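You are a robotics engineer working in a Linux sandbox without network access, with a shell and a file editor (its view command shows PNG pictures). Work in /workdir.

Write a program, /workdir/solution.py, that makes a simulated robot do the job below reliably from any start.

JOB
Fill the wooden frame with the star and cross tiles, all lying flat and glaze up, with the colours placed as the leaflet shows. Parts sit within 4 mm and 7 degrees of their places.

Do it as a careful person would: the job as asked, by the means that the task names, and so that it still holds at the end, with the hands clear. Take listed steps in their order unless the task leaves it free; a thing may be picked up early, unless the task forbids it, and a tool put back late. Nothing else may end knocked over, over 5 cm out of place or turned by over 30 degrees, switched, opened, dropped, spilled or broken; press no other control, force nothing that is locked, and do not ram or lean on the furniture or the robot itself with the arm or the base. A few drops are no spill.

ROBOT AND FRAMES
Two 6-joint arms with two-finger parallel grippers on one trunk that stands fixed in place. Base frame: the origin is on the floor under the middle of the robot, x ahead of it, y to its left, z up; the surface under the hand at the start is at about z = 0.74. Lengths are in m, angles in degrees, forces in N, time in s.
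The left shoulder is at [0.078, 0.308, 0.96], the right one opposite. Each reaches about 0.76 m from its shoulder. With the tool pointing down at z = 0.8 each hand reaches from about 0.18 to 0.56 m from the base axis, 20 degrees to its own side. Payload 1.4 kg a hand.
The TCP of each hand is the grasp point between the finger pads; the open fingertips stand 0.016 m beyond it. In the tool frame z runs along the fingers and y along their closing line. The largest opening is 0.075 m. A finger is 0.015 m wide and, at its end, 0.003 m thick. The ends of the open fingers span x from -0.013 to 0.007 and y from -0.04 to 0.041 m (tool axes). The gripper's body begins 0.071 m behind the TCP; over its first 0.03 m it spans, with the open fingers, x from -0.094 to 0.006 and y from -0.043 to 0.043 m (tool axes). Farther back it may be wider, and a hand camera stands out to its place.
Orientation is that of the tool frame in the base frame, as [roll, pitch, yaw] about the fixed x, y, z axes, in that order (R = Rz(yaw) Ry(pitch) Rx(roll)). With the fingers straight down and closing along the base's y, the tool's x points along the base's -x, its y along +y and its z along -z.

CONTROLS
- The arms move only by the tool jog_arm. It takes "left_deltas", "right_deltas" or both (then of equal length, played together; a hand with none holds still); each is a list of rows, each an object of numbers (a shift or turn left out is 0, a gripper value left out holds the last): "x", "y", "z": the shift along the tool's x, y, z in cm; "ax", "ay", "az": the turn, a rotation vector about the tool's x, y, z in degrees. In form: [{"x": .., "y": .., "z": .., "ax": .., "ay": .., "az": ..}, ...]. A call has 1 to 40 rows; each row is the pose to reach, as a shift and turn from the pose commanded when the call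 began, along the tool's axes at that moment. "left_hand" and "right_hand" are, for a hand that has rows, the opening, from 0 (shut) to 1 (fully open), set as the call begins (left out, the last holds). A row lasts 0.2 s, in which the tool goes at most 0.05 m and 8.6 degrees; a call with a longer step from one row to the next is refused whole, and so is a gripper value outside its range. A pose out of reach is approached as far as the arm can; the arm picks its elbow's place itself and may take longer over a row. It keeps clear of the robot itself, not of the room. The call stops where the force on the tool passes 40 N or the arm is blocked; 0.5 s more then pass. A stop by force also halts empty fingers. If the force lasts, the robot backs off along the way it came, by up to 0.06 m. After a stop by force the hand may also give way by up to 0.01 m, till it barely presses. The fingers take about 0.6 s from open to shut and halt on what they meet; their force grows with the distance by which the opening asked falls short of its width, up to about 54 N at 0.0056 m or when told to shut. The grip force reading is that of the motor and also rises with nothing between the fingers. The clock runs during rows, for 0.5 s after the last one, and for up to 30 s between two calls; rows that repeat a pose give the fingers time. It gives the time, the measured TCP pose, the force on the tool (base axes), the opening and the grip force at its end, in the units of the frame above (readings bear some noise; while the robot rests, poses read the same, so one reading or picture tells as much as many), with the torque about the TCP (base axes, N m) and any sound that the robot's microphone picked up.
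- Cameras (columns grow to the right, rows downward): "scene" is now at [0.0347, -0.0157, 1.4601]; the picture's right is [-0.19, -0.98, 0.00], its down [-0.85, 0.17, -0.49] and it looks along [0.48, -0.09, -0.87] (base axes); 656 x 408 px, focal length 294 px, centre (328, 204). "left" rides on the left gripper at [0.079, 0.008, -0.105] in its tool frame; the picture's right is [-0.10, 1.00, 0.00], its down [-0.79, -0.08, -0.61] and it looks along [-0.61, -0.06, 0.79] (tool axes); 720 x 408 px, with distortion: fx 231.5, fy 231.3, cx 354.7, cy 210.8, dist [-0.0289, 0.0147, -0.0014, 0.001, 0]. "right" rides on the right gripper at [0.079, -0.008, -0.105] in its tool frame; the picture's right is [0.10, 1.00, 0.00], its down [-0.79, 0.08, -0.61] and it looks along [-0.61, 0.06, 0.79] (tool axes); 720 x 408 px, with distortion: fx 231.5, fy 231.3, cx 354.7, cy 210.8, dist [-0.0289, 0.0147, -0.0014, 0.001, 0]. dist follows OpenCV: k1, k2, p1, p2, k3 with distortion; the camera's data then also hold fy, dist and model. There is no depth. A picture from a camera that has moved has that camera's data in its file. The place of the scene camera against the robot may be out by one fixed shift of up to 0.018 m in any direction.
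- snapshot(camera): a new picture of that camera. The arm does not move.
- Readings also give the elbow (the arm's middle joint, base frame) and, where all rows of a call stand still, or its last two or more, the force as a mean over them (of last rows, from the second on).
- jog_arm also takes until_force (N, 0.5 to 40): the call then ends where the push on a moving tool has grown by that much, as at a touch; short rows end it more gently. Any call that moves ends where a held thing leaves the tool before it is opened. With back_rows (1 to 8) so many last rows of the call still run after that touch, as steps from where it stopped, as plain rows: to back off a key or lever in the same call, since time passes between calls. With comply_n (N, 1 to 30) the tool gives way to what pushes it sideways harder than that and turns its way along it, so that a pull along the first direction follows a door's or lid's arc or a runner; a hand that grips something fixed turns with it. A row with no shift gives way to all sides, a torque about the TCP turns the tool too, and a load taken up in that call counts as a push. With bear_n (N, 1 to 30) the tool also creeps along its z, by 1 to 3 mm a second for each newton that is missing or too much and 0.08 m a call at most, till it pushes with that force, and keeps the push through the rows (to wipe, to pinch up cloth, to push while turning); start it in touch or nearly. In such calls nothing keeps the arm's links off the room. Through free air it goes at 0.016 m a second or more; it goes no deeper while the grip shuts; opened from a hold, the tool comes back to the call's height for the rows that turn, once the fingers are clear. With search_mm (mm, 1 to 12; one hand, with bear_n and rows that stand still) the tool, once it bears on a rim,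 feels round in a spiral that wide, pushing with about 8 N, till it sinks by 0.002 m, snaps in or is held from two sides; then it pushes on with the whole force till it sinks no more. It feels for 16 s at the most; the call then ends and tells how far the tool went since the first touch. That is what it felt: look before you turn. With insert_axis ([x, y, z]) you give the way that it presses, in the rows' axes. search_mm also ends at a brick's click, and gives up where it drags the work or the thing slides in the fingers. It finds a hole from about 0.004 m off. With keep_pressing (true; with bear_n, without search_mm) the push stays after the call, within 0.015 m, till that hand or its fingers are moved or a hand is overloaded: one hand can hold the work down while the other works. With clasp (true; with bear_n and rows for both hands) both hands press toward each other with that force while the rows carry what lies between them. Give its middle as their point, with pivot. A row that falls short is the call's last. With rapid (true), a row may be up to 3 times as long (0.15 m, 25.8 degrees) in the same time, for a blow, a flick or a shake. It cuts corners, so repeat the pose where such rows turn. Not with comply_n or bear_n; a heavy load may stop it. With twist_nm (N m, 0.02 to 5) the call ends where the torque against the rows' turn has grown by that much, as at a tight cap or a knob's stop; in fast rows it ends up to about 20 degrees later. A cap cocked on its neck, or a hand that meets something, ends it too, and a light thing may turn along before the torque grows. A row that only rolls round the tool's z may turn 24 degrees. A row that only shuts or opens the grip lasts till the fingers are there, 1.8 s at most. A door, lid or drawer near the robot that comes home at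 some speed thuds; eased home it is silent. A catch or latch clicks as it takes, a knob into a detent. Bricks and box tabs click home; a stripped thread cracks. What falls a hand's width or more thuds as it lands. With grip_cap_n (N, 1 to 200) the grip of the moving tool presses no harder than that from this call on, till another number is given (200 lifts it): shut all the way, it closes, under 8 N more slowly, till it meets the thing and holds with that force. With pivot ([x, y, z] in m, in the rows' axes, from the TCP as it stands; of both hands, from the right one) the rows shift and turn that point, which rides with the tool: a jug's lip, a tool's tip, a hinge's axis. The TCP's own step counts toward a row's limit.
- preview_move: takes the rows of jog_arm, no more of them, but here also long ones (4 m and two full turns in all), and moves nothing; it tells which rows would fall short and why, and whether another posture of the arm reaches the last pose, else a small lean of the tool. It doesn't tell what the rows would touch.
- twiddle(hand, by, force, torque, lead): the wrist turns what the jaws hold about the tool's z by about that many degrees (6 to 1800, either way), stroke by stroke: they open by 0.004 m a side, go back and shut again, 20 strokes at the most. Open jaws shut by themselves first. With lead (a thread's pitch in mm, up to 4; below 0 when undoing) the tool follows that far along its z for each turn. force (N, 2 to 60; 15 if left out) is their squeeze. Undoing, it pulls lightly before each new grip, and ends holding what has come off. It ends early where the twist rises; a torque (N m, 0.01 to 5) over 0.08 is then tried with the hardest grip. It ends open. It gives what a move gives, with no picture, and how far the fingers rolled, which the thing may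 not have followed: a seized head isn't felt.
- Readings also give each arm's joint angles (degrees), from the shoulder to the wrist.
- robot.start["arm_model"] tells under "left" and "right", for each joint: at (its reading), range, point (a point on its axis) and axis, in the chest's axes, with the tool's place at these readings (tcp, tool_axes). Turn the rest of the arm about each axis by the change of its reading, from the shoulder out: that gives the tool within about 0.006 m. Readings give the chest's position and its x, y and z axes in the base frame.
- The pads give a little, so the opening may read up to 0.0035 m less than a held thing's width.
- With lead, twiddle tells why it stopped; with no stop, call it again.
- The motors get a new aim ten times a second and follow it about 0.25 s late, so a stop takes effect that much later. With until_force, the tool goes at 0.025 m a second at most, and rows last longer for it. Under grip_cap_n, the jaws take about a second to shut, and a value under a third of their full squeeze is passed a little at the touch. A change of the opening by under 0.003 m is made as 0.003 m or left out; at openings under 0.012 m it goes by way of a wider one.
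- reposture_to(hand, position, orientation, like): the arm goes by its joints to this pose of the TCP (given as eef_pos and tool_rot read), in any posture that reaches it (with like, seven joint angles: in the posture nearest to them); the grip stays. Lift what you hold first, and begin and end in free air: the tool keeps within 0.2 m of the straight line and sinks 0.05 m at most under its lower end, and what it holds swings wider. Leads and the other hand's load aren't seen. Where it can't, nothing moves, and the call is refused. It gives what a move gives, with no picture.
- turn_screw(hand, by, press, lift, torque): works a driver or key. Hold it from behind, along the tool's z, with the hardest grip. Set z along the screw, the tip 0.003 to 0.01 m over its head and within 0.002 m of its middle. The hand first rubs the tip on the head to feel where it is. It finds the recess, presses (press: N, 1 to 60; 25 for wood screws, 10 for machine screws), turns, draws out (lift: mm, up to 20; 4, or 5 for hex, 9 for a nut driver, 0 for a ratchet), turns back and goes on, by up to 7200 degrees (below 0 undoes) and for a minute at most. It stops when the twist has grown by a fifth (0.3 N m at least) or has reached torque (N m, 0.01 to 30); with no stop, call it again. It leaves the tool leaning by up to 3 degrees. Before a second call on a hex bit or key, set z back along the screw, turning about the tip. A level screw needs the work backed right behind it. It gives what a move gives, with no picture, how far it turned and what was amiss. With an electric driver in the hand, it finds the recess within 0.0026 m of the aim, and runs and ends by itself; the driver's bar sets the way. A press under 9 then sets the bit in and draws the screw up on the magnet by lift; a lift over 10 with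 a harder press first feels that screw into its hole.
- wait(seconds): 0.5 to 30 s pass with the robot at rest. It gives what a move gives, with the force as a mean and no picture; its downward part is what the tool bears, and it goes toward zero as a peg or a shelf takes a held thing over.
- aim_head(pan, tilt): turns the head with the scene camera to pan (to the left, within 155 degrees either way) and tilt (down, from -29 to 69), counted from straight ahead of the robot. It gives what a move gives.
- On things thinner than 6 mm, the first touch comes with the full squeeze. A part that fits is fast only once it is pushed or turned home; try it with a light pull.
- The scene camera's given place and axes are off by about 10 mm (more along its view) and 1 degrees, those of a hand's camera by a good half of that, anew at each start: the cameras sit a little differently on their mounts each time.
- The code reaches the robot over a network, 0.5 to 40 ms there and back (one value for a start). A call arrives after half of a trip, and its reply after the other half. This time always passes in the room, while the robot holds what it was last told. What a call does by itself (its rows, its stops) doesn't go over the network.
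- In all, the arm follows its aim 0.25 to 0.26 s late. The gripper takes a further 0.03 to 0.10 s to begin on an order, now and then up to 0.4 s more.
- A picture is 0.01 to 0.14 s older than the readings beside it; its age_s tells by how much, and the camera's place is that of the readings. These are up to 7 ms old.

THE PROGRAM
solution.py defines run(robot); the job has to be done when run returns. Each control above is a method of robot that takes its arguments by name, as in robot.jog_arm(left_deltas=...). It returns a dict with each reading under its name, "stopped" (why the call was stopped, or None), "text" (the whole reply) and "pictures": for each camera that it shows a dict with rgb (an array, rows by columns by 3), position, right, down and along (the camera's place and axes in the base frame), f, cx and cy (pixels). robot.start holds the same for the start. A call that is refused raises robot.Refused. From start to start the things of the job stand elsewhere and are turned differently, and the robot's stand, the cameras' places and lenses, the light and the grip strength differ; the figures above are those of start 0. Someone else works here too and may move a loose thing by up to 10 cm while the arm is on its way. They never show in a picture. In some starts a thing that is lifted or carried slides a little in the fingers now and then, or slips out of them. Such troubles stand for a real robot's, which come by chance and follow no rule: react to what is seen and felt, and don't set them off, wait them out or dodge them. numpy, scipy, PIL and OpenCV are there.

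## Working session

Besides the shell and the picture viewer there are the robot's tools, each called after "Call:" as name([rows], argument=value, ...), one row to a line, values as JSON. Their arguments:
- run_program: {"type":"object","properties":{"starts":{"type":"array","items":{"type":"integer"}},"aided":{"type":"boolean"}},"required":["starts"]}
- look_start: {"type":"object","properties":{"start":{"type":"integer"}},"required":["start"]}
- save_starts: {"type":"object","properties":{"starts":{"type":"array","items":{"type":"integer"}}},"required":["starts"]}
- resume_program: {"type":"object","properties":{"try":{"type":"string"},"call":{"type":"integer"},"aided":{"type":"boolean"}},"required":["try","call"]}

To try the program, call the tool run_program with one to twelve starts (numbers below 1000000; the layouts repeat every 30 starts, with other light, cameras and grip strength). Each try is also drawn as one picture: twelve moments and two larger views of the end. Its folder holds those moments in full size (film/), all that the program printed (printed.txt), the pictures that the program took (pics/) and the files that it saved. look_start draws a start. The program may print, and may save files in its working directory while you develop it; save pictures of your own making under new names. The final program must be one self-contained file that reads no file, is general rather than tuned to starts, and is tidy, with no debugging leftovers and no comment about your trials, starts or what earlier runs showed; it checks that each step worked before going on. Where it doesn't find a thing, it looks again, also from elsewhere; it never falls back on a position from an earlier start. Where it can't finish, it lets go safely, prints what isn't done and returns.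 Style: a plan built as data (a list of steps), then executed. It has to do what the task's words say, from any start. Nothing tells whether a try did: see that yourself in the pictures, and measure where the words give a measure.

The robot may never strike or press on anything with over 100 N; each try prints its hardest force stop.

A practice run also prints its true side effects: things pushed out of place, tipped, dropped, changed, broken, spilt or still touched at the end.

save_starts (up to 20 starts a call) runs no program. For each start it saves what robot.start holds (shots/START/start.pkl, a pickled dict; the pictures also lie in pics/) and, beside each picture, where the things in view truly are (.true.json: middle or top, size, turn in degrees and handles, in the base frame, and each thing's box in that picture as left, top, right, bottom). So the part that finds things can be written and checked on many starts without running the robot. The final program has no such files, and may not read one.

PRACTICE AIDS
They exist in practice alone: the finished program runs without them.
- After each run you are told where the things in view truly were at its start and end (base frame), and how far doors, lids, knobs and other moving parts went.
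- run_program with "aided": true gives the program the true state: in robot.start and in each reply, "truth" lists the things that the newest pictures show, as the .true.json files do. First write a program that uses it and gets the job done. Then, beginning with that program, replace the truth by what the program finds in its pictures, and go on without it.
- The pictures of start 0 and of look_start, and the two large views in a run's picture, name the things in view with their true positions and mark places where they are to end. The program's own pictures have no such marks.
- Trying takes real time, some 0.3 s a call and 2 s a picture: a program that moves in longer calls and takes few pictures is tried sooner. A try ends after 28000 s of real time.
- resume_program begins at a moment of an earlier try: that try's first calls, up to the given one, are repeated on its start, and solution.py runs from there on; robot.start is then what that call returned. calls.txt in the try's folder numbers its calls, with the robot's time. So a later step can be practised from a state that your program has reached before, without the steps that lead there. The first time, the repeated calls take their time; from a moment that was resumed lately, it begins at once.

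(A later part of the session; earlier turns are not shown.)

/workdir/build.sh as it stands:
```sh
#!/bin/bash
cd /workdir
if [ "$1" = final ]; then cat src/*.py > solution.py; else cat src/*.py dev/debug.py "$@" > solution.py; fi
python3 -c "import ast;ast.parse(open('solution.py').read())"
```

```bash
cd /workdir; sed -n 1,380p src/e_job.py
```

```text
# ---------------------------------------------------------------- the job

TRAVEL = FRAME_TOP + 35 * MM        # height of the fingertips on the way
DETOUR = 5.0                        # cost of setting a tile down and taking it anew
GOOD, POOR = 0.55, 0.38             # scores of fits
FLAT = {"star": 0.41, "cross": 0.37, "half": 0.49}      # scores that part tiles lying in their slots from those that hang
PLAY = 0.7 * MM                     # by which a laid tile may shift from one picture to the next
BESIDE = 45 * MM                    # within which a tile may lean on the frame
ATTEMPTS = 12


class Trouble(Exception):
    """A step did not go as it should."""


def outward(arm):
    return 1 if arm.side == "left" else -1


def slot_pose(x, y, yaw):
    return planar(x * S, y * S, yaw * DEG)


def lacking(wanted, tiles):
    return Counter(entry[:2] for entry in wanted) - Counter((tile.kind, tile.colour) for tile in tiles)


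class Job:
    def __init__(self, robot):
        self.robot = robot
        self.arms = tuple(Arm(robot, side) for side in SHOULDER)
        self.busy = None            # the arm that is out over the table
        self.frame = np.eye(4)
        self.home = None            # where the frame lay at first
        self.placed = None          # where it was put for the work
        self.tiles = []             # loose tiles
        self.hints = []             # places where a tile was last seen
        self.laid = []              # tiles in the frame, in its axes
        self.shape = EMPTY_FRAME
        self.held = None            # the tile in the hand, with its pose in the tool's axes
        self.hold = None            # that pose as it was taken, or after its last slide
        self.width = 0.0            # its width between the pads
        self.rest = None            # where it can be set down
        self.setbacks = 0           # in the present step
        self.chance = np.random.default_rng(0)

    # ---- moving about

    def park(self, arm):
        """Takes a hand out to its side; where the robot's body bars the straight way, the arm swings out as it rises."""
        rest, shoulder = hand_pose(0.25, 0.46 * outward(arm), 0.93, 25 * DEG * outward(arm), 0), shift(*SHOULDER[arm.side])
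        for swing in np.array([0, 10, 20]) * DEG * outward(arm):
            arm.go(shoulder @ turn("z", swing) @ inv(shoulder) @ lifted(arm.tool, max(0, 0.87 - arm.tool[2, 3])), rest, rest=0)
            if apart(arm.tool, rest) < 0.1:
                self.busy = None
                return
        raise Trouble("the arm does not get out of the way")

    def travel(self, arm, goal, opening=None):
        if self.busy is not arm:
            self.finish()
            arm.synchronise()
        self.busy = arm
        ways = [lifted(pose, max(0, TRAVEL - apply(pose, FINGERTIP)[2])) for pose in (arm.tool, goal)]
        if not arm.go(*(ways if apart(arm.tool, goal) > 0.03 else []), goal, opening=opening):
            raise Trouble("the arm was stopped on its way")

    def hover(self, arm, x, y):
        """Takes the open hand to where its camera looks down on a place."""
        swing = np.arctan2(y - SHOULDER[arm.side][1], x - SHOULDER[arm.side][0])
        poses = [planar(x, y, yaw, 0.885) @ hand_pose(-back, 0, 0, 0, tilt * DEG) for yaw in (swing / 3, swing)
                 for back, tilt in ((-0.02, -10), (0.02, 5), (0.06, 15), (0.11, 25), (0.16, 30))]
        costs = [arm.strain(pose) + 0.3 * (k % 5) + 0.4 * (k // 5) + self.whim() for k, pose in enumerate(poses)]
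        if min(costs) == np.inf:
            raise Trouble("the place cannot be looked at")
        self.travel(arm, poses[np.argmin(costs)], FULL_OPENING)

    def frame_view(self, arm):
        """A picture of the hand's camera, with its pose in the frame's axes."""
        view = arm.look()
        self.see_frame(arm, view)
        view.pose = inv(self.frame) @ view.pose
        return view

    def overview(self):
        """A picture of the whole frame from each hand; it also makes both arms agree on places."""
        views = []
        for arm in self.arms:
            self.hover(arm, *apply(self.frame, np.array([0, outward(arm) * S, 0]))[:2])
            views.append(self.frame_view(arm))
        return views

    def glances(self, point):
        """Takes a hand's camera close to a point, each time from a new side; gives its arm."""
        yaws = []
        while True:
            options = []
            for arm, yaw, tilt in product(self.arms, np.arange(-90, 91, 15) * DEG, (0, 10 * DEG)):
                pose = planar(*point[:2], yaw, FRAME_TOP) @ hand_pose(-0.035, 0, 0.045, 0, tilt)
                novelty = min([1] + [abs(yaw - other) for other in yaws])
                options.append((arm.strain(pose) + 2 * (arm is not self.busy) - 5 * novelty - 3 * tilt + self.chance.uniform(), arm, yaw, pose))
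            cost, arm, yaw, pose = min(options, key=first)
            if cost == np.inf:
                raise Trouble("the place cannot be looked at")
            yaws.append(yaw)
            self.travel(arm, pose, FULL_OPENING)
            yield arm

    def steer(self, arm, locate, stages):
        """Lowers the fingertips onto the pose that locate finds anew in each picture.

        Each stage is a height above that pose, and how near to come to it sideways and in height.
        """
        stage, heights = 0, []
        for leniency in np.linspace(1, 1.5, 20):
            goal = locate(arm.look())
            miss = apply(arm.tool, FINGERTIP) - apply(goal, FINGERTIP)
            while np.all([norm(miss[:2]), abs(miss[2] - stages[stage][0])] < leniency * np.array(stages[stage][1:])):
                if (stage := stage + 1) == len(stages):
                    return
                heights = []
            heights.append(miss[2] - stages[stage][0])
            if stage and len(heights) > 2 and heights[-1] > max(heights[-3] - MM, 2 * stages[stage][2]):
                stage -= 1      # a finger has landed on something
            arm.nudge(lifted(goal, stages[stage][0]), FINGERTIP, 0.6 * stages[stage][2])
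        raise Trouble("the fingers did not get down to their place")

    def nearer_arm(self, y):
        return min(self.arms, key=lambda arm: abs(SHOULDER[arm.side][1] - y))

    def whim(self):
        """After setbacks, other ways get their chance."""
        return self.chance.uniform(0, 1.5 * min(self.setbacks, 4))

    # ---- the frame

    def survey(self):
        """Looks over the table with the scene camera; corrects the frame's pose where that is far off."""
        self.finish()
        grid = ground_grid((0.48, 0), (0.34, 0.45), 2.5 * MM, FRAME_TOP + RIM)
        for pan, tilt in ((0, 62), (15, 55), (-15, 55), (0, 68)):
            self.robot.aim_head(pan=pan, tilt=tilt)
            view = View(self.robot.snapshot(camera="scene")["pictures"]["scene"])
            poses = [inv(view.pose) @ level(pose, FRAME_TOP) for pose in search(view, EMPTY_FRAME.top, grid, all_yaws("frame", 3 * DEG), 8)]
            fits = [fit(view, EMPTY_FRAME.edges(pose), pose, loose(10, 10, 12, 1, 4), (5, 3, 2, 2)) for pose in poses]
            if fits and merit(found := max(fits, key=merit)) > POOR:
                break
        else:
            raise Trouble("the frame is not in sight")
        seen = view.pose @ found.pose
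        swing = wrap(heading(seen) - heading(self.frame), np.pi)
        seen = planar(*seen[:2, 3], heading(self.frame) + swing, FRAME_TOP)
        if apart(seen, self.frame) > 50 * MM or abs(swing) > 8 * DEG:
            self.frame = seen
        view.pose = self.frame @ inv(seen) @ view.pose
        return Cloth(view, self.frame)

    def see_frame(self, arm, view, doubt=30 * MM, freedom=loose(4, 4, 0, 0, 2)):
        """Finds the frame, and the tiles in it, in a picture of the hand's camera.

        Where it is within doubt of its known place, the difference is put down to the arm's readings.
        """
        def fitted(pose, own, tries):
            there = inv(view.pose) @ pose
            edges = self.shape.edges(there)
            return best_fit(view, edges, there, arm.freedom(pose, own), tries, 0.62, play_of(edges, self.laid, PLAY))

        found = fitted(self.frame, freedom, 3)
        for z in (RIM, 0):
            if merit(found) < GOOD:
                edges = self.shape.top[abs(self.shape.top[:, 2] - z) < MM]
                grid = ground_grid(self.frame[:2, 3], 0.16, 2.5 * MM, FRAME_TOP + z)
                poses = search(view, edges, grid, heading(self.frame) + np.arange(-45, 46, 3) * DEG, 5)
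                found = max([found] + [fitted(level(pose, FRAME_TOP), loose(6, 6, 0, 0, 3), 3) for pose in poses], key=merit)
        if merit(found) < POOR:
            raise Trouble("the frame is not where it was")
        if merit(found) > GOOD:
            for tile, amounts in zip(self.laid, found.amounts[:-12].reshape(-1, 3)):
                tile.slide(*PLAY * amounts)
            self.update_shape()
        seen = level(arm.accept(view, found), FRAME_TOP)
        agreement = shift(*(self.frame - seen)[:2, 3] * (apart(seen, self.frame) < doubt))
        arm.base, view.pose, self.frame = agreement @ arm.base, agreement @ view.pose, agreement @ seen
        return self.frame

    def update_shape(self):
        self.shape = Shape(frame_prisms(self.laid))

    def unlaid(self):
        return [entry for entry in LEAFLET if all(apart(slot_pose(*entry[2:]), tile.slot) > MM for tile in self.laid)]

    def near_frame(self, pose, margin):
        return (abs((inv(self.frame) @ pose)[:2, 3]) < np.array(OUTER) + margin).all()

    def pull_frame(self):
        """Pinches a wall of the frame and slides it to where both arms reach every slot."""
        goal = work_place(self.survey(), self.frame)
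        grips = [(drawback + arm.strain(self.frame @ pose) + arm.strain(goal @ pose) + self.whim(), arm, pose)
                 for pose, drawback in wall_grips(self.shape) for arm in self.arms]
        cost, arm, pose = min(grips, key=first, default=(np.inf, None, None))
        if awkwardness(self.frame) > awkwardness(goal) + 3 and cost < np.inf:
            self.drag(arm, pose, goal)
        self.placed = self.frame

    def drag(self, arm, pose, goal):
        expected = self.frame
        self.travel(arm, lifted(self.frame @ pose, 60 * MM), 40 * MM)
        if apart(expected, self.see_frame(arm, arm.look())) > MM:
            raise Trouble("the frame has been moved")
        path = drag_path(self.frame, goal)
        arm.go(lifted(self.frame @ pose, 22 * MM), pace=SLOW)
        self.steer(arm, lambda view: self.see_frame(arm, view) @ pose, [(19 * MM, 4 * MM, 8 * MM), (0, 4 * MM, 1.7 * MM)])
        arm.grip(0)
        for stop in path + path[-1:] * 2:
            if abs(arm.opening - (OUTER[0] - INNER[0])) > 5 * MM:
                raise Trouble("the frame is not in the hand")
            if apart(self.see_frame(arm, arm.look(), 0), stop) > 8 * MM:
                arm.haul(lifted(stop, -MM) @ pose)
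                self.frame = level(arm.tool @ inv(pose), FRAME_TOP)
        arm.relax()
        self.let_go(arm)
        self.see_frame(arm, arm.look(), 0)

    # ---- finding tiles

    def missing(self):
        """The tiles that are neither laid nor known to lie clear of the frame."""
        return lacking(self.unlaid(), self.tiles)

    def vacant(self, tile):
        return all(norm((tile.middle - other.middle)[:2]) > 27 * MM for other in self.tiles)

    def identify(self, arm, view, kind, pose):
        """Fits a kind of tile to the picture near a pose; gives its colour and the fit, or None."""
        known = [tile.colour for tile in self.tiles if tile.kind == kind and apart(tile.pose, pose) < 30 * MM]

        def colour_at(there):
            colour = glaze(view, kind, there)
            return known[0] if known and colour in (None, "unclear") else colour

        def fitted(colour):
            return best_fit(view, tile_shape(kind, colour).edges(there), there, arm.freedom(pose, loose(5, 5, 4, 0, 5)), 0)

        there = inv(view.pose) @ pose
        found = fitted(guess := colour_at(there) or ("unclear" if kind == "star" else "teal"))
        if (colour := colour_at(found.pose)) not in (None, guess):
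            found = fitted(colour)
        return (colour, found) if colour and found.seen > 0.65 and merit(found) > (POOR if known else 0.48) else None

    def spot(self, arm, view, middle, reach, height):
        """Brings the list of loose tiles up to date with what a picture shows about a place."""
        grid, finds = ground_grid(middle, reach, 1.5 * MM, height), []
        for kind in GRIPS:
            for pose in search(view, tile_shape(kind, "white" if kind == "star" else "teal").top, grid, all_yaws(kind), 12):
                if not self.near_frame(pose, 15 * MM) and (result := self.identify(arm, view, kind, pose)):
                    colour, found = result
                    whole = kind != "half" and colour != "unclear" and found.seen > 0.9
                    finds.append((merit(found) + 0.1 * whole, kind, colour, found))
        finds.sort(key=first, reverse=True)
        if finds and merit(finds[0][3]) > GOOD:
            arm.accept(view, finds[0][3])
        fresh = []
        for _, kind, colour, found in finds:
            pose = view.pose @ found.pose
            if not self.near_frame(pose, 15 * MM) and all(apart(pose, other.pose) > 27 * MM for other in fresh):
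                fresh.append(Tile(kind, colour, level(pose, pose[2, 3])))

        def outdated(old):
            in_sight = view.shows(view.pixels(apply(old.pose, OUTLINE[old.kind]))[None]).all()
            near = abs(old.pose[:2, 3] - middle).max() < reach - 10 * MM and norm(old.pose[:3, 3] - view.pose[:3, 3]) < 0.25
            return in_sight and near or any(apart(old.pose, tile.pose) < 30 * MM for tile in fresh)

        self.tiles = fresh + [old for old in self.tiles if not outdated(old)]

    def spot_fallen(self, view, middle, least):
        """A missing tile that leans, stands on edge or lies upside down about a place, or None."""
        grid, obstacles, finds = ground_grid(middle, 0.1, 1.5 * MM, TRAY + THICK), self.obstacles(), [(least, None)]
        for kind, colour in self.missing():
            def vacant(pose):
                return self.vacant(Tile(kind, colour, pose)) and not self.near_frame(pose, 15 * MM)

            sought = Tile(kind, colour, shift(*middle))
            for pose in best_guesses(view, obstacles, sought, fallen(view, sought, grid, 8, vacant)):
                found = fit_among(view, obstacles, sought, pose, loose(2, 2, 2, 3, 3), WIDE[2:])
                if vacant(pose := view.pose @ found.pose) and looks_right(view, sought, pose):
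                    finds.append((merit(found), replace(sought, pose=pose)))
        return max(finds, key=first)[1]

    def hunt(self, point):
        """A missing tile that lies astray about a point of the frame, or None; one that is in its slot counts as laid."""
        views, finds = [self.frame_view(arm) for arm in islice(self.glances(apply(self.frame, point)), 3)], [(0.5, None)]
        for kind, colour, *place in self.unlaid():
            tile = Tile(kind, colour, slot_pose(*place), slot_pose(*place))
            if (kind, colour) in self.missing() and norm(tile.middle - point) < 60 * MM:
                self.check(tile, views, np.inf)
        for kind, colour in self.missing():
            for score, pose in triangulate(views, self.shape, Tile(kind, colour, shift(*point))):
                if self.vacant(tile := Tile(kind, colour, self.frame @ pose)):
                    finds.append((score, tile))
        return max(finds, key=first)[1]

    def look_about(self, x, y):
        """Looks for the missing tiles about a place; gives one that lies astray, or None."""
        if self.near_frame(shift(x, y), BESIDE):
            stray = self.hunt(apply(inv(self.frame), np.array([x, y, FRAME_TOP])))
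            if stray or not self.missing():
                return stray
        arm = self.nearer_arm(y)
        self.hover(arm, x, y)
        view = arm.look()
        if apart(shift(x, y), self.frame) < 0.17:
            self.see_frame(arm, view)
        self.spot(arm, view, (x, y), 0.2, TRAY + THICK)
        if self.setbacks and (suspect := self.spot_fallen(view, (x, y), 0.45)):
            arm, middle = next(self.glances(suspect.middle)), suspect.middle[:2]
            self.spot(arm, view := arm.look(), middle, 0.14, TRAY + THICK)
            stray = self.spot_fallen(view, middle, GOOD)
            if stray and stray.kind == suspect.kind and abs(lean(stray.pose) - lean(suspect.pose)) < 25 * DEG:
                return stray
        return None

    def find_tiles(self, wanted):
        """Looks from one place after another, the likeliest first, until all the wanted tiles lie ready."""
        x0, y0 = self.home[:2, 3]
        trays = [(np.clip(x0, 0.46, 0.56) + dx, y0 + side * dy) for dx, dy in ((-0.04, 0.3), (0.05, 0.27), (-0.07, 0.38)) for side in (1, -1)]
        inside = [apply(self.frame, np.array([x, y, 0]))[:2] for x in (1.4 * S, -1.4 * S) for y in (-2.6 * S, 0, 2.6 * S)]
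        elsewhere = [(x, y) for y in (0.48, 0.3, 0.1, -0.1, -0.3, -0.48) for x in (0.3, 0.43, 0.56)[::1 if y in (0.48, 0.1, -0.3) else -1]]
        places = trays + elsewhere + inside
        while places and lacking([entry for entry in wanted if entry in self.unlaid()], self.tiles):
            if self.hints:
                places.sort(key=lambda place: norm(place - self.hints[0]))
            stray = None
            with suppress(Trouble):
                stray = self.look_about(*(self.hints or places).pop(0))
            if stray:
                self.hints.insert(0, stray.middle[:2])
                self.rescue(stray)
        self.hints = []

    def see_tile(self, arm, view, tile):
        there = inv(view.pose) @ tile.pose
        freedom = arm.freedom(tile.pose, loose(3, 3, 3, 4, 4) if tile.tipped else loose(3, 3, 1.5, 0, 4))
        found = best_fit(view, tile_shape(tile.kind, tile.colour, tile.upset).edges(there), there, freedom, 6, 0.68)
        if merit(found) < POOR:
            self.forget(tile)
            raise Trouble("the tile is not where it was")
        pose = arm.accept(view, found)
        tile.pose = pose if tile.tipped else level(pose, pose[2, 3])
        return tile.pose

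    def forget(self, tile):
        self.tiles = [other for other in self.tiles if other is not tile]
        self.hints.append(tile.middle[:2])

    def obstacles(self, besides=None):
        return Shape(frame_prisms(self.laid, self.frame) + [tile.prism(1) for tile in self.tiles if tile is not besides])

    def pickups(self, tile):
        return pickups(self.arms, tile, self.obstacles(tile))

    # ---- choosing the way of a tile

    def direct_route(self, tiles, slot):
        routes = [(np.inf, None, None, None)]
        for tile in tiles:
            for grasp in self.pickups(tile):
                cost, turned = insertion(grasp, tile.kind, self.frame, slot)
                routes.append((grasp.cost + cost + self.whim(), tile, grasp, turned))
        return min(routes, key=first)

    def bare_places(self):
        """Poses in which a tile can lie on bare cloth, with room for the fingers."""
        cloth = self.survey()
        places = ground_grid((0.42, 0), (0.16, 0.48), 0.04, TABLE + THICK).reshape(-1, 3)
        places = places[cloth.room(cloth.bare, places) > 65 * MM]
        return [planar(x, y, yaw, z) for x, y, z in places for yaw in np.arange(0, 6.2, 30 * DEG)]

    def detour(self, tiles, slot):
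```

```bash
cd /workdir; sed -n 381,760p src/e_job.py
```

```text
        """The best way to set a tile down on bare cloth, so that a good grip takes it from there into its slot."""
        rests, kind = self.bare_places(), tiles[0].kind
        firsts = [(tile, grasp) for tile in tiles for grasp in self.pickups(tile)]
        firsts = sorted(firsts, key=lambda option: option[1].cost + self.whim())[:16]
        lasts = [(grasp.cost + insertion(grasp, kind, self.frame, slot)[0], grasp) for grasp in all_grasps(self.arms, kind) if grasp.tilt < 22 * DEG]
        lasts = sorted(lasts, key=first)[:24]
        routes = [(np.inf, None, None, None)]
        for rest in rests if firsts else ():
            options = [(grasp.cost + grasp.arm.strain(rest @ grasp.landing @ grasp.pose), tile, grasp) for tile, grasp in firsts]
            cost, tile, grasp = min(options, key=first)
            if cost < np.inf:
                cost += min(later + last.arm.strain(rest @ last.pose) for later, last in lasts)
                routes.append((cost + DETOUR + 2 * apart(rest, tile.pose), tile, grasp, rest @ grasp.landing))
        return min(routes, key=first)

    # ---- handling tiles

    def approach(self, tile, grasp):
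        """Looks at a tile and its neighbours from above; gives it as seen now, and the grasp as it now fits."""
        arm = grasp.arm
        self.travel(arm, lifted(tile.pose @ grasp.pose, 55 * MM), FULL_OPENING)
        self.spot(arm, arm.look(), tile.pose[:2, 3], 0.14, np.clip(tile.pose[2, 3], TABLE + THICK, TRAY + THICK))
        for now in self.tiles:
            swing = wrap(heading(now.pose) - heading(tile.pose), SYMMETRY[tile.kind])
            if (now.kind, now.colour) == (tile.kind, tile.colour) and apart(now.pose, tile.pose) < 40 * MM and abs(swing) < 15 * DEG:
                now.pose = now.pose @ turn("z", SYMMETRY[tile.kind] * round(wrap(heading(tile.pose) - heading(now.pose)) / SYMMETRY[tile.kind]))
                for option in self.pickups(now):
                    if option.pose is grasp.pose and option.cost < 1.5 * grasp.cost + 2.5:
                        return now, option
        self.hints.append(tile.middle[:2])
        raise Trouble("things have changed about the tile")

    def grab(self, tile, grasp, locate):
        """Brings the fingers down round a tile, whose pose locate finds in each picture, and shuts them."""
        arm = grasp.arm
        arm.go(lifted(tile.pose @ grasp.pose, GRIP_DEPTH + 8 * MM), pace=SLOW, opening=grasp.opening)
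        stages = [(GRIP_DEPTH + 6 * MM, max((grasp.opening - grasp.width) / 7, 1.2 * MM), 5 * MM), (0, 1.8 * MM, 1.3 * MM)]
        self.steer(arm, lambda view: locate(arm, view, tile) @ grasp.pose, stages)
        arm.grip(0)
        self.tiles = [other for other in self.tiles if other is not tile]
        self.hold, self.width = inv(arm.tool) @ tile.pose, grasp.width
        self.held = Tile(tile.kind, tile.colour, self.hold)

    def pick(self, tile, grasp):
        arm = grasp.arm
        tile, grasp = self.approach(tile, grasp)
        self.grab(tile, grasp, self.see_tile)
        self.rest = tile.pose
        self.see_held(arm, loose(1.5, 1.5, 0.25, 0.7, 4))
        self.hold = self.held.pose
        arm.go(lifted(arm.tool, 28 * MM), pace=2 * SLOW, rest=0)

    def holding(self, arm):
        return self.held is not None and abs(arm.opening - self.width) < 9 * MM

    def see_held(self, arm, freedom=loose(0.4, 0.4, 0.1, 0.8, 1)):
        """Finds the tile in the fingers, also where it has slid; gives the picture with the tile masked."""
        view, tile = arm.look(), self.held
        if not self.holding(arm):
            raise Trouble("the tile is not in the hand")
        there = inv(arm.camera) @ self.hold
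        edges = tile_shape(tile.kind, tile.colour).edges(there)
        sliding = carried(inv(self.hold), np.diag([2.5 * MM, 0.5 * MM, 1.5 * MM, 1 * DEG, 6 * DEG, 2 * DEG]))
        found, slid = best_fit(view, edges, there, freedom, 2, 0.6), best_fit(view, edges, there, sliding, 8, 0.6)
        if slid.score > found.score + 0.12:
            found, self.hold = slid, arm.camera @ slid.pose
        if found.score < 0.25:
            raise Trouble("the tile does not sit well in the hand")
        tile.pose = arm.camera @ found.pose
        if (colour := glaze(view, tile.kind, found.pose)) not in (tile.colour, "unclear", None) and found.score > POOR:
            tile.colour = colour
            raise Trouble("the tile has another colour")
        view.cover(apply(found.pose, CORNERS[tile.kind]), 2)
        return view

    def let_go(self, arm):
        arm.grip(min(arm.opening + 7 * MM, FULL_OPENING))
        self.held = None
        self.withdraw(arm)

    def withdraw(self, arm):
        arm.go(lifted(arm.tool, 16 * MM), pace=SLOW, rest=0)
        arm.go(lifted(arm.tool, 35 * MM), opening=FULL_OPENING)

    def set_on_edge(self, arm, rest):
        """Stands the held tile on the cloth; a finger that lies on its glaze then pushes it over onto its foot."""
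        goal = rest @ inv(self.held.pose)
        self.hints.insert(0, rest[:2, 3])
        arm.go(lifted(arm.tool, 50 * MM), lifted(goal, 60 * MM))
        arm.go(lifted(goal, -4 * MM), pace=SLOW, learn=False)
        arm.relax()
        arm.grip(self.width + 24 * MM)
        if self.width == THICK:
            strokes = [shift(*-along * MM * rest[:2, 2], up * MM) @ arm.tool for along, up in ((11, 0), (21, 9), (66, 12))]
            arm.go(*strokes, pace=CREEP, learn=False)
        self.let_go(arm)

    def set_down(self, arm, rest):
        if lean(rest) > UPSET:
            return self.set_on_edge(arm, rest)
        self.travel(arm, lifted(rest, 25 * MM) @ inv(self.held.pose))
        with suppress(Trouble):
            self.see_held(arm)
        arm.go(lifted(rest, -2 * MM) @ inv(self.held.pose), pace=SLOW, learn=False)
        self.tiles.append(replace(self.held, pose=rest))
        self.let_go(arm)

    def place_held(self, arm, place):
        """Looks how high the held tile is above a place in the frame, and how far beside it."""
        self.see_frame(arm, self.see_held(arm))
        off = inv(self.frame @ place) @ arm.tool @ self.held.pose
        return off[2, 3], sideways(off, self.held.kind)

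    def carry(self, arm, place, height):
        """The tool pose that has the held tile at a height above a place in the frame."""
        return self.frame @ lifted(place, height) @ inv(self.held.pose)

    def ease(self, arm, place, height, slack=MM, learn=True):
        foot = apply(self.held.pose, np.array([0, 0, 3 * MM - THICK]))
        arm.nudge(self.carry(arm, place, height), foot, slack, learn=learn)

    def lowest(self, arm, slot):
        """The height of the held tile in its slot at which the fingers are just clear of its neighbours."""
        return max(0, -headroom(self.shape, slot @ inv(self.held.pose), arm.opening + 4 * MM, 3 * MM)) + 1.3 * MM

    def correct_range(self, arm, rise):
        """Shifts the held tile along the line of sight, where pictures are least sure, so that it gets higher by rise."""
        pose = arm.tool @ self.held.pose
        sight = (pose - arm.tool @ arm.camera)[:3, 3]
        self.hold = self.held.pose = inv(arm.tool) @ shift(*sight * np.clip(rise, -4 * MM, 4 * MM) / sight[2]) @ pose

    def enter(self, arm, slot):
        """Lines the held tile up over the gap that its neighbours leave, and lowers it into that."""
        for _ in range(3):
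            if arm.strain(self.carry(arm, slot, 0)) == np.inf:
                raise Trouble("the slot is out of reach")
            self.travel(arm, self.carry(arm, slot, THICK + 25 * MM))
            if self.place_held(arm, slot)[1] < 30 * MM:
                break
        place, stalls, poked = shift(*leeway(self.shape, self.held.kind, slot)) @ slot, 0, None
        arm.go(self.carry(arm, place, THICK + 7 * MM), pace=SLOW)
        for attempt in range(24):
            height, miss = self.place_held(arm, place)
            lowest = self.lowest(arm, slot)
            if height < max(THICK - 5 * MM, min(lowest + 1.5 * MM, THICK - 2.5 * MM)):
                return
            if stalled := poked is not None and poked - height < 0.8 * MM:
                self.correct_range(arm, THICK - height)
                stalls += 1
            dither = 0.7 * MM * min(max(stalls - 1, 0), 3) * turn("z", 2.4 * stalls)[:3, 0]
            place = shift(*leeway(self.shape, self.held.kind, slot) + dither) @ slot
            if not stalled and (poked or height < THICK + 9 * MM and miss < (1.5 + 0.05 * attempt) * MM):
                self.ease(arm, place, min(max(lowest, 7 * MM), height - 9 * MM), learn=False)
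                poked = height
            else:
                self.ease(arm, place, THICK + 3.5 * MM, 1.5 * MM)
                poked = None
        raise Trouble("the tile does not go into its slot")

    def seat(self, arm, slot):
        """Takes the held tile down in its slot and up against the neighbours that lie there, and lets it go."""
        best, push = snug(slot, [slot_pose(*entry[2:]) for entry in self.unlaid()]), np.zeros(3)
        for attempt in range(7):
            now, lowest = inv(self.frame) @ arm.tool @ self.held.pose, self.lowest(arm, slot)
            place, low = best, now[2, 3] < max(lowest + 1.5 * MM, 4.5 * MM)
            if self.held.kind == "half" and (lowest > 5 * MM or not low):
                place = slot @ shift(1.1 * MM if lowest > 5 * MM else 2.5 * MM)     # its foot must not land on the wall
            short = (place - now)[:3, 3] * [1, 1, 0]
            intrusion = (slot - now)[:3, 3] @ (place - slot)[:3, 3] / MM
            if low and sideways(inv(place) @ now, self.held.kind) < (1.5 + 0.25 * attempt) * MM and intrusion <= 0.2 * attempt * MM:
                break
            self.ease(arm, shift(*push) @ place, max(lowest, 2 * MM), 0.7 * MM, learn=False)
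            height, miss = self.place_held(arm, slot)
            stuck = apart(inv(self.frame) @ arm.tool @ self.held.pose, now) < 0.5 * MM
            push = (push + short) * stuck
        else:
            if height > lowest + 4 * MM or miss > 3.5 * MM:
                raise Trouble("the tile does not go down in its slot")
        tile = replace(self.held, pose=inv(self.frame) @ arm.tool @ self.held.pose, slot=slot)
        tile.slide()
        self.let_go(arm)
        return tile

    def check(self, tile, views, enough=0.12):
        """Whether the pictures show a tile flat in its slot; only then does it count as laid."""
        self.laid = [other for other in self.laid if other is not tile]
        self.update_shape()
        evidence = 0.0
        for view in islice(views, 5):
            found = seated(view, self.shape, tile)
            if found.seen > 0.7:
                glazed = glaze(view, tile.kind, found.pose) in (tile.colour, "unclear")
                evidence += merit(found) - FLAT[tile.kind] - 0.15 * (not glazed)
                if merit(found) > GOOD:
                    tile.pose = view.pose @ found.pose
            if abs(evidence) > enough:
                break
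        if evidence > 0:
            tile.slide()
            self.laid.append(tile)
            self.update_shape()
        return evidence > 0

    def confirm(self, tile, views):
        """Checks a tile in the given pictures, and in closer ones while these leave doubt."""
        point = apply(self.frame, tile.middle)
        hints, self.hints = self.hints, [point[:2]] + self.hints
        if not self.check(tile, chain(views, map(self.frame_view, self.glances(point)))):
            raise Trouble("the tile does not lie flat")
        self.hints = hints

    # ---- setting things right

    def shove(self, point, way):
        """Rubs a point of a tile on the frame in a direction; gives the height at which the fingertips then rest."""
        hands = [(arm, hand_pose(*apply(self.frame, point), yaw * DEG, tilt))
                 for arm, yaw, tilt in product(self.arms, range(-60, 61, 15), TILTS[:5])]
        cost, arm, hand = min(((arm.strain(hand) + lean(hand @ DOWN), arm, hand) for arm, hand in hands), key=first)
        if cost == np.inf:
            raise Trouble("the tile is out of reach")
        self.travel(arm, lifted(hand, 30 * MM), 8 * MM)
        hand, way = inv(self.frame) @ hand, way * [1, 1, 0] * 10 * MM / max(norm(way[:2]), 0.1 * MM)
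        self.steer(arm, lambda view: self.see_frame(arm, view) @ hand, [(8 * MM, 3 * MM, 3 * MM)])
        strokes = [np.zeros(3), *(apply(turn("z", angle * DEG), way) for angle in (0, 50, -50, 0))]
        depth = (5 + self.setbacks / 2) * MM + point[2] / 3
        arm.go(*(self.frame @ shift(x, y, -depth) @ hand for x, y, _ in strokes), pace=CREEP, learn=False)
        hand = inv(self.see_frame(arm, arm.look())) @ arm.tool
        height = apply(hand, fingertips(8 * MM, 0))[:, 2].min() - PAD_LIP
        self.withdraw(arm)
        return height

    def make_room(self, slot):
        """Shoves the laid tiles that have crept into an empty slot back out of it."""
        for tile in self.laid:
            away = tile.slot[:3, 3] - slot[:3, 3]
            crept = (apply(tile.slot, OUTLINE[tile.kind]) - apply(tile.pose, OUTLINE[tile.kind])) @ away / norm(away)
            if norm(away) < 1.5 * S and crept.max() > 1.2 * MM:
                self.shove(tile.middle, away)

    def rescue(self, tile):
        """Takes a tile that lies on the frame, leans on something or has fallen over to bare cloth."""
        place, framed = inv(self.frame) @ tile.pose, self.near_frame(tile.pose, BESIDE)
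        slots = [slot_pose(*entry[2:]) for entry in self.unlaid() if entry[:2] == (tile.kind, tile.colour)]
        slot = min(slots, key=lambda slot: apart(slot, place))
        cost, _, grasp, self.rest = self.detour([tile], slot)
        if tile.upset and cost == np.inf:
            raise Trouble("a fallen tile cannot be taken")
        if not tile.upset and (cost == np.inf or framed and self.setbacks % 4 == 3):
            top, foot = apply(place, MIDDLE[tile.kind] - [(0, 0, 0), (0, 0, 2.5 * THICK)])
            self.shove(top, apply(slot, MIDDLE[tile.kind]) - foot)
            raise Trouble("a tile lies astray")

        def locate(arm, view, tile):
            tile.pose = self.see_frame(arm, view) @ place if framed else self.see_tile(arm, view, tile)
            return tile.pose

        arm = grasp.arm
        self.travel(arm, lifted(tile.pose @ grasp.pose, 55 * MM), FULL_OPENING)
        locate(arm, arm.look(), tile)
        self.grab(tile, grasp, locate)
        arm.go(lifted(arm.tool, 28 * MM), pace=SLOW, rest=0)
        if not self.holding(arm):
            raise Trouble("the tile is not in the hand")
        self.set_down(arm, self.rest)
        if tile.upset:
            raise Trouble("a tile had fallen over, and has been turned")

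    def recover(self):
        """Gets the hand empty and clear after a setback."""
        if arm := self.busy:
            arm.relax()
            if self.holding(arm):
                arm.go(lifted(arm.tool, 25 * MM), pace=SLOW, rest=0)
                return self.set_down(arm, self.rest)
            if self.held:
                self.hints.insert(0, arm.tool[:2, 3])
            self.let_go(arm)

    # ---- the steps of the plan

    def get_ready(self):
        for arm in self.arms:
            self.park(arm)
        self.survey()
        self.home = self.frame
        for arm, doubt in zip(self.arms, (0, 30 * MM)):
            self.hover(arm, self.frame[0, 3] - 0.03, self.frame[1, 3] + 0.1 * outward(arm))
            if not arm.calibrate():
                raise Trouble("the fingers are not seen well")
            self.see_frame(arm, arm.look(), doubt, loose(20, 20, 0, 0, 1))

    def take_stock(self):
        self.overview()
        self.find_tiles(LEAFLET)

    def lay(self, *entry):
        slot = slot_pose(*entry[2:])
        if entry in self.unlaid() and (self.setbacks > 2 or apart(self.placed, self.frame) > 50 * MM):
            self.pull_frame()
        self.find_tiles(LEAFLET if self.setbacks else [entry])
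        if entry not in self.unlaid():
            return
        if self.setbacks > 1:
            self.make_room(slot)
        for detours in range(3):
            tiles = [tile for tile in self.tiles if (tile.kind, tile.colour) == entry[:2]]
            if not tiles:
                raise Trouble("no such tile is found")
            cost, tile, grasp, turned = self.direct_route(tiles, slot)
            if cost > DETOUR + 4 + 1.5 * self.setbacks + 3 * detours and (detour := self.detour(tiles, slot))[0] < cost:
                self.pick(*detour[1:3])
                self.set_down(self.busy, detour[3])
            elif cost < np.inf:
                break
        else:
            for tile in tiles:
                self.forget(tile)
            raise Trouble("the tile cannot be taken to its slot")
        self.pick(tile, grasp)
        self.enter(self.busy, turned)
        self.confirm(self.seat(self.busy, turned), map(self.frame_view, [self.busy]))

    def press(self, kind, *place):
        """Presses a tile home and feels its height: a narrow one can be wedged aslant and yet look flat."""
        slot = slot_pose(*place)
        if self.shove(apply(slot, MIDDLE[kind]), slot[:3, 0]) > 3.5 * MM:
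            raise Trouble("the tile stands above its neighbours")

    def inspect(self):
        """Looks at all the tiles in the frame once more; those that are amiss are laid anew."""
        for entry in self.unlaid():
            self.lay(*entry)
        views = self.overview()
        for tile in list(self.laid):
            self.confirm(tile, views)

    def finish(self):
        if self.busy:
            self.park(self.busy)

    def persist(self, step, arguments):
        """Tries a step again and again; tells whether it worked."""
        for self.setbacks in range(ATTEMPTS):
            try:
                if self.setbacks:
                    self.recover()
                step(self, *arguments)
                return True
            except (Trouble, self.robot.Refused) as trouble:
                print(f"Setback in {step.__name__}{arguments}: {trouble}")
        return False


# Kind, colour, lattice point and heading of each tile, in the leaflet's order; x points away from the robot, y to the left.
LEAFLET = [("half", "teal", 2, 1, 180), ("half", "teal", 2, -1, 180), ("half", "teal", 0, 3, -90),
           ("star", "yellow", 1, 2, 0), ("star", "white", 1, 0, 0), ("star", "blue", 1, -2, 0),
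           ("half", "teal", 0, -3, 90), ("cross", "teal", 0, 1, 0), ("cross", "teal", 0, -1, 0),
           ("star", "blue", -1, 2, 0), ("star", "white", -1, 0, 0), ("star", "yellow", -1, -2, 0),
           ("half", "teal", -2, 1, 0), ("half", "teal", -2, -1, 0)]

PLAN = [(Job.get_ready, ()), (Job.pull_frame, ()), (Job.take_stock, ()),
        *((Job.lay, tile) for tile in LEAFLET),
        *((Job.press, (kind, *place)) for kind, _, *place in LEAFLET if kind == "half"),
        (Job.inspect, ()), (Job.finish, ())]


def run(robot):
    job = Job(robot)
    for step, arguments in PLAN:
        if not job.persist(step, arguments):
            job.persist(Job.recover, ())
            job.persist(Job.finish, ())
            print(f"Not done: stopped at {step.__name__}{arguments}; tiles not laid: {job.unlaid()}")
            return
```

```bash
cd /workdir; ./build.sh final; wc -l solution.py; grep -n -i "truth\|open(\|debug" solution.py | head
```

```text
1773 solution.py
```

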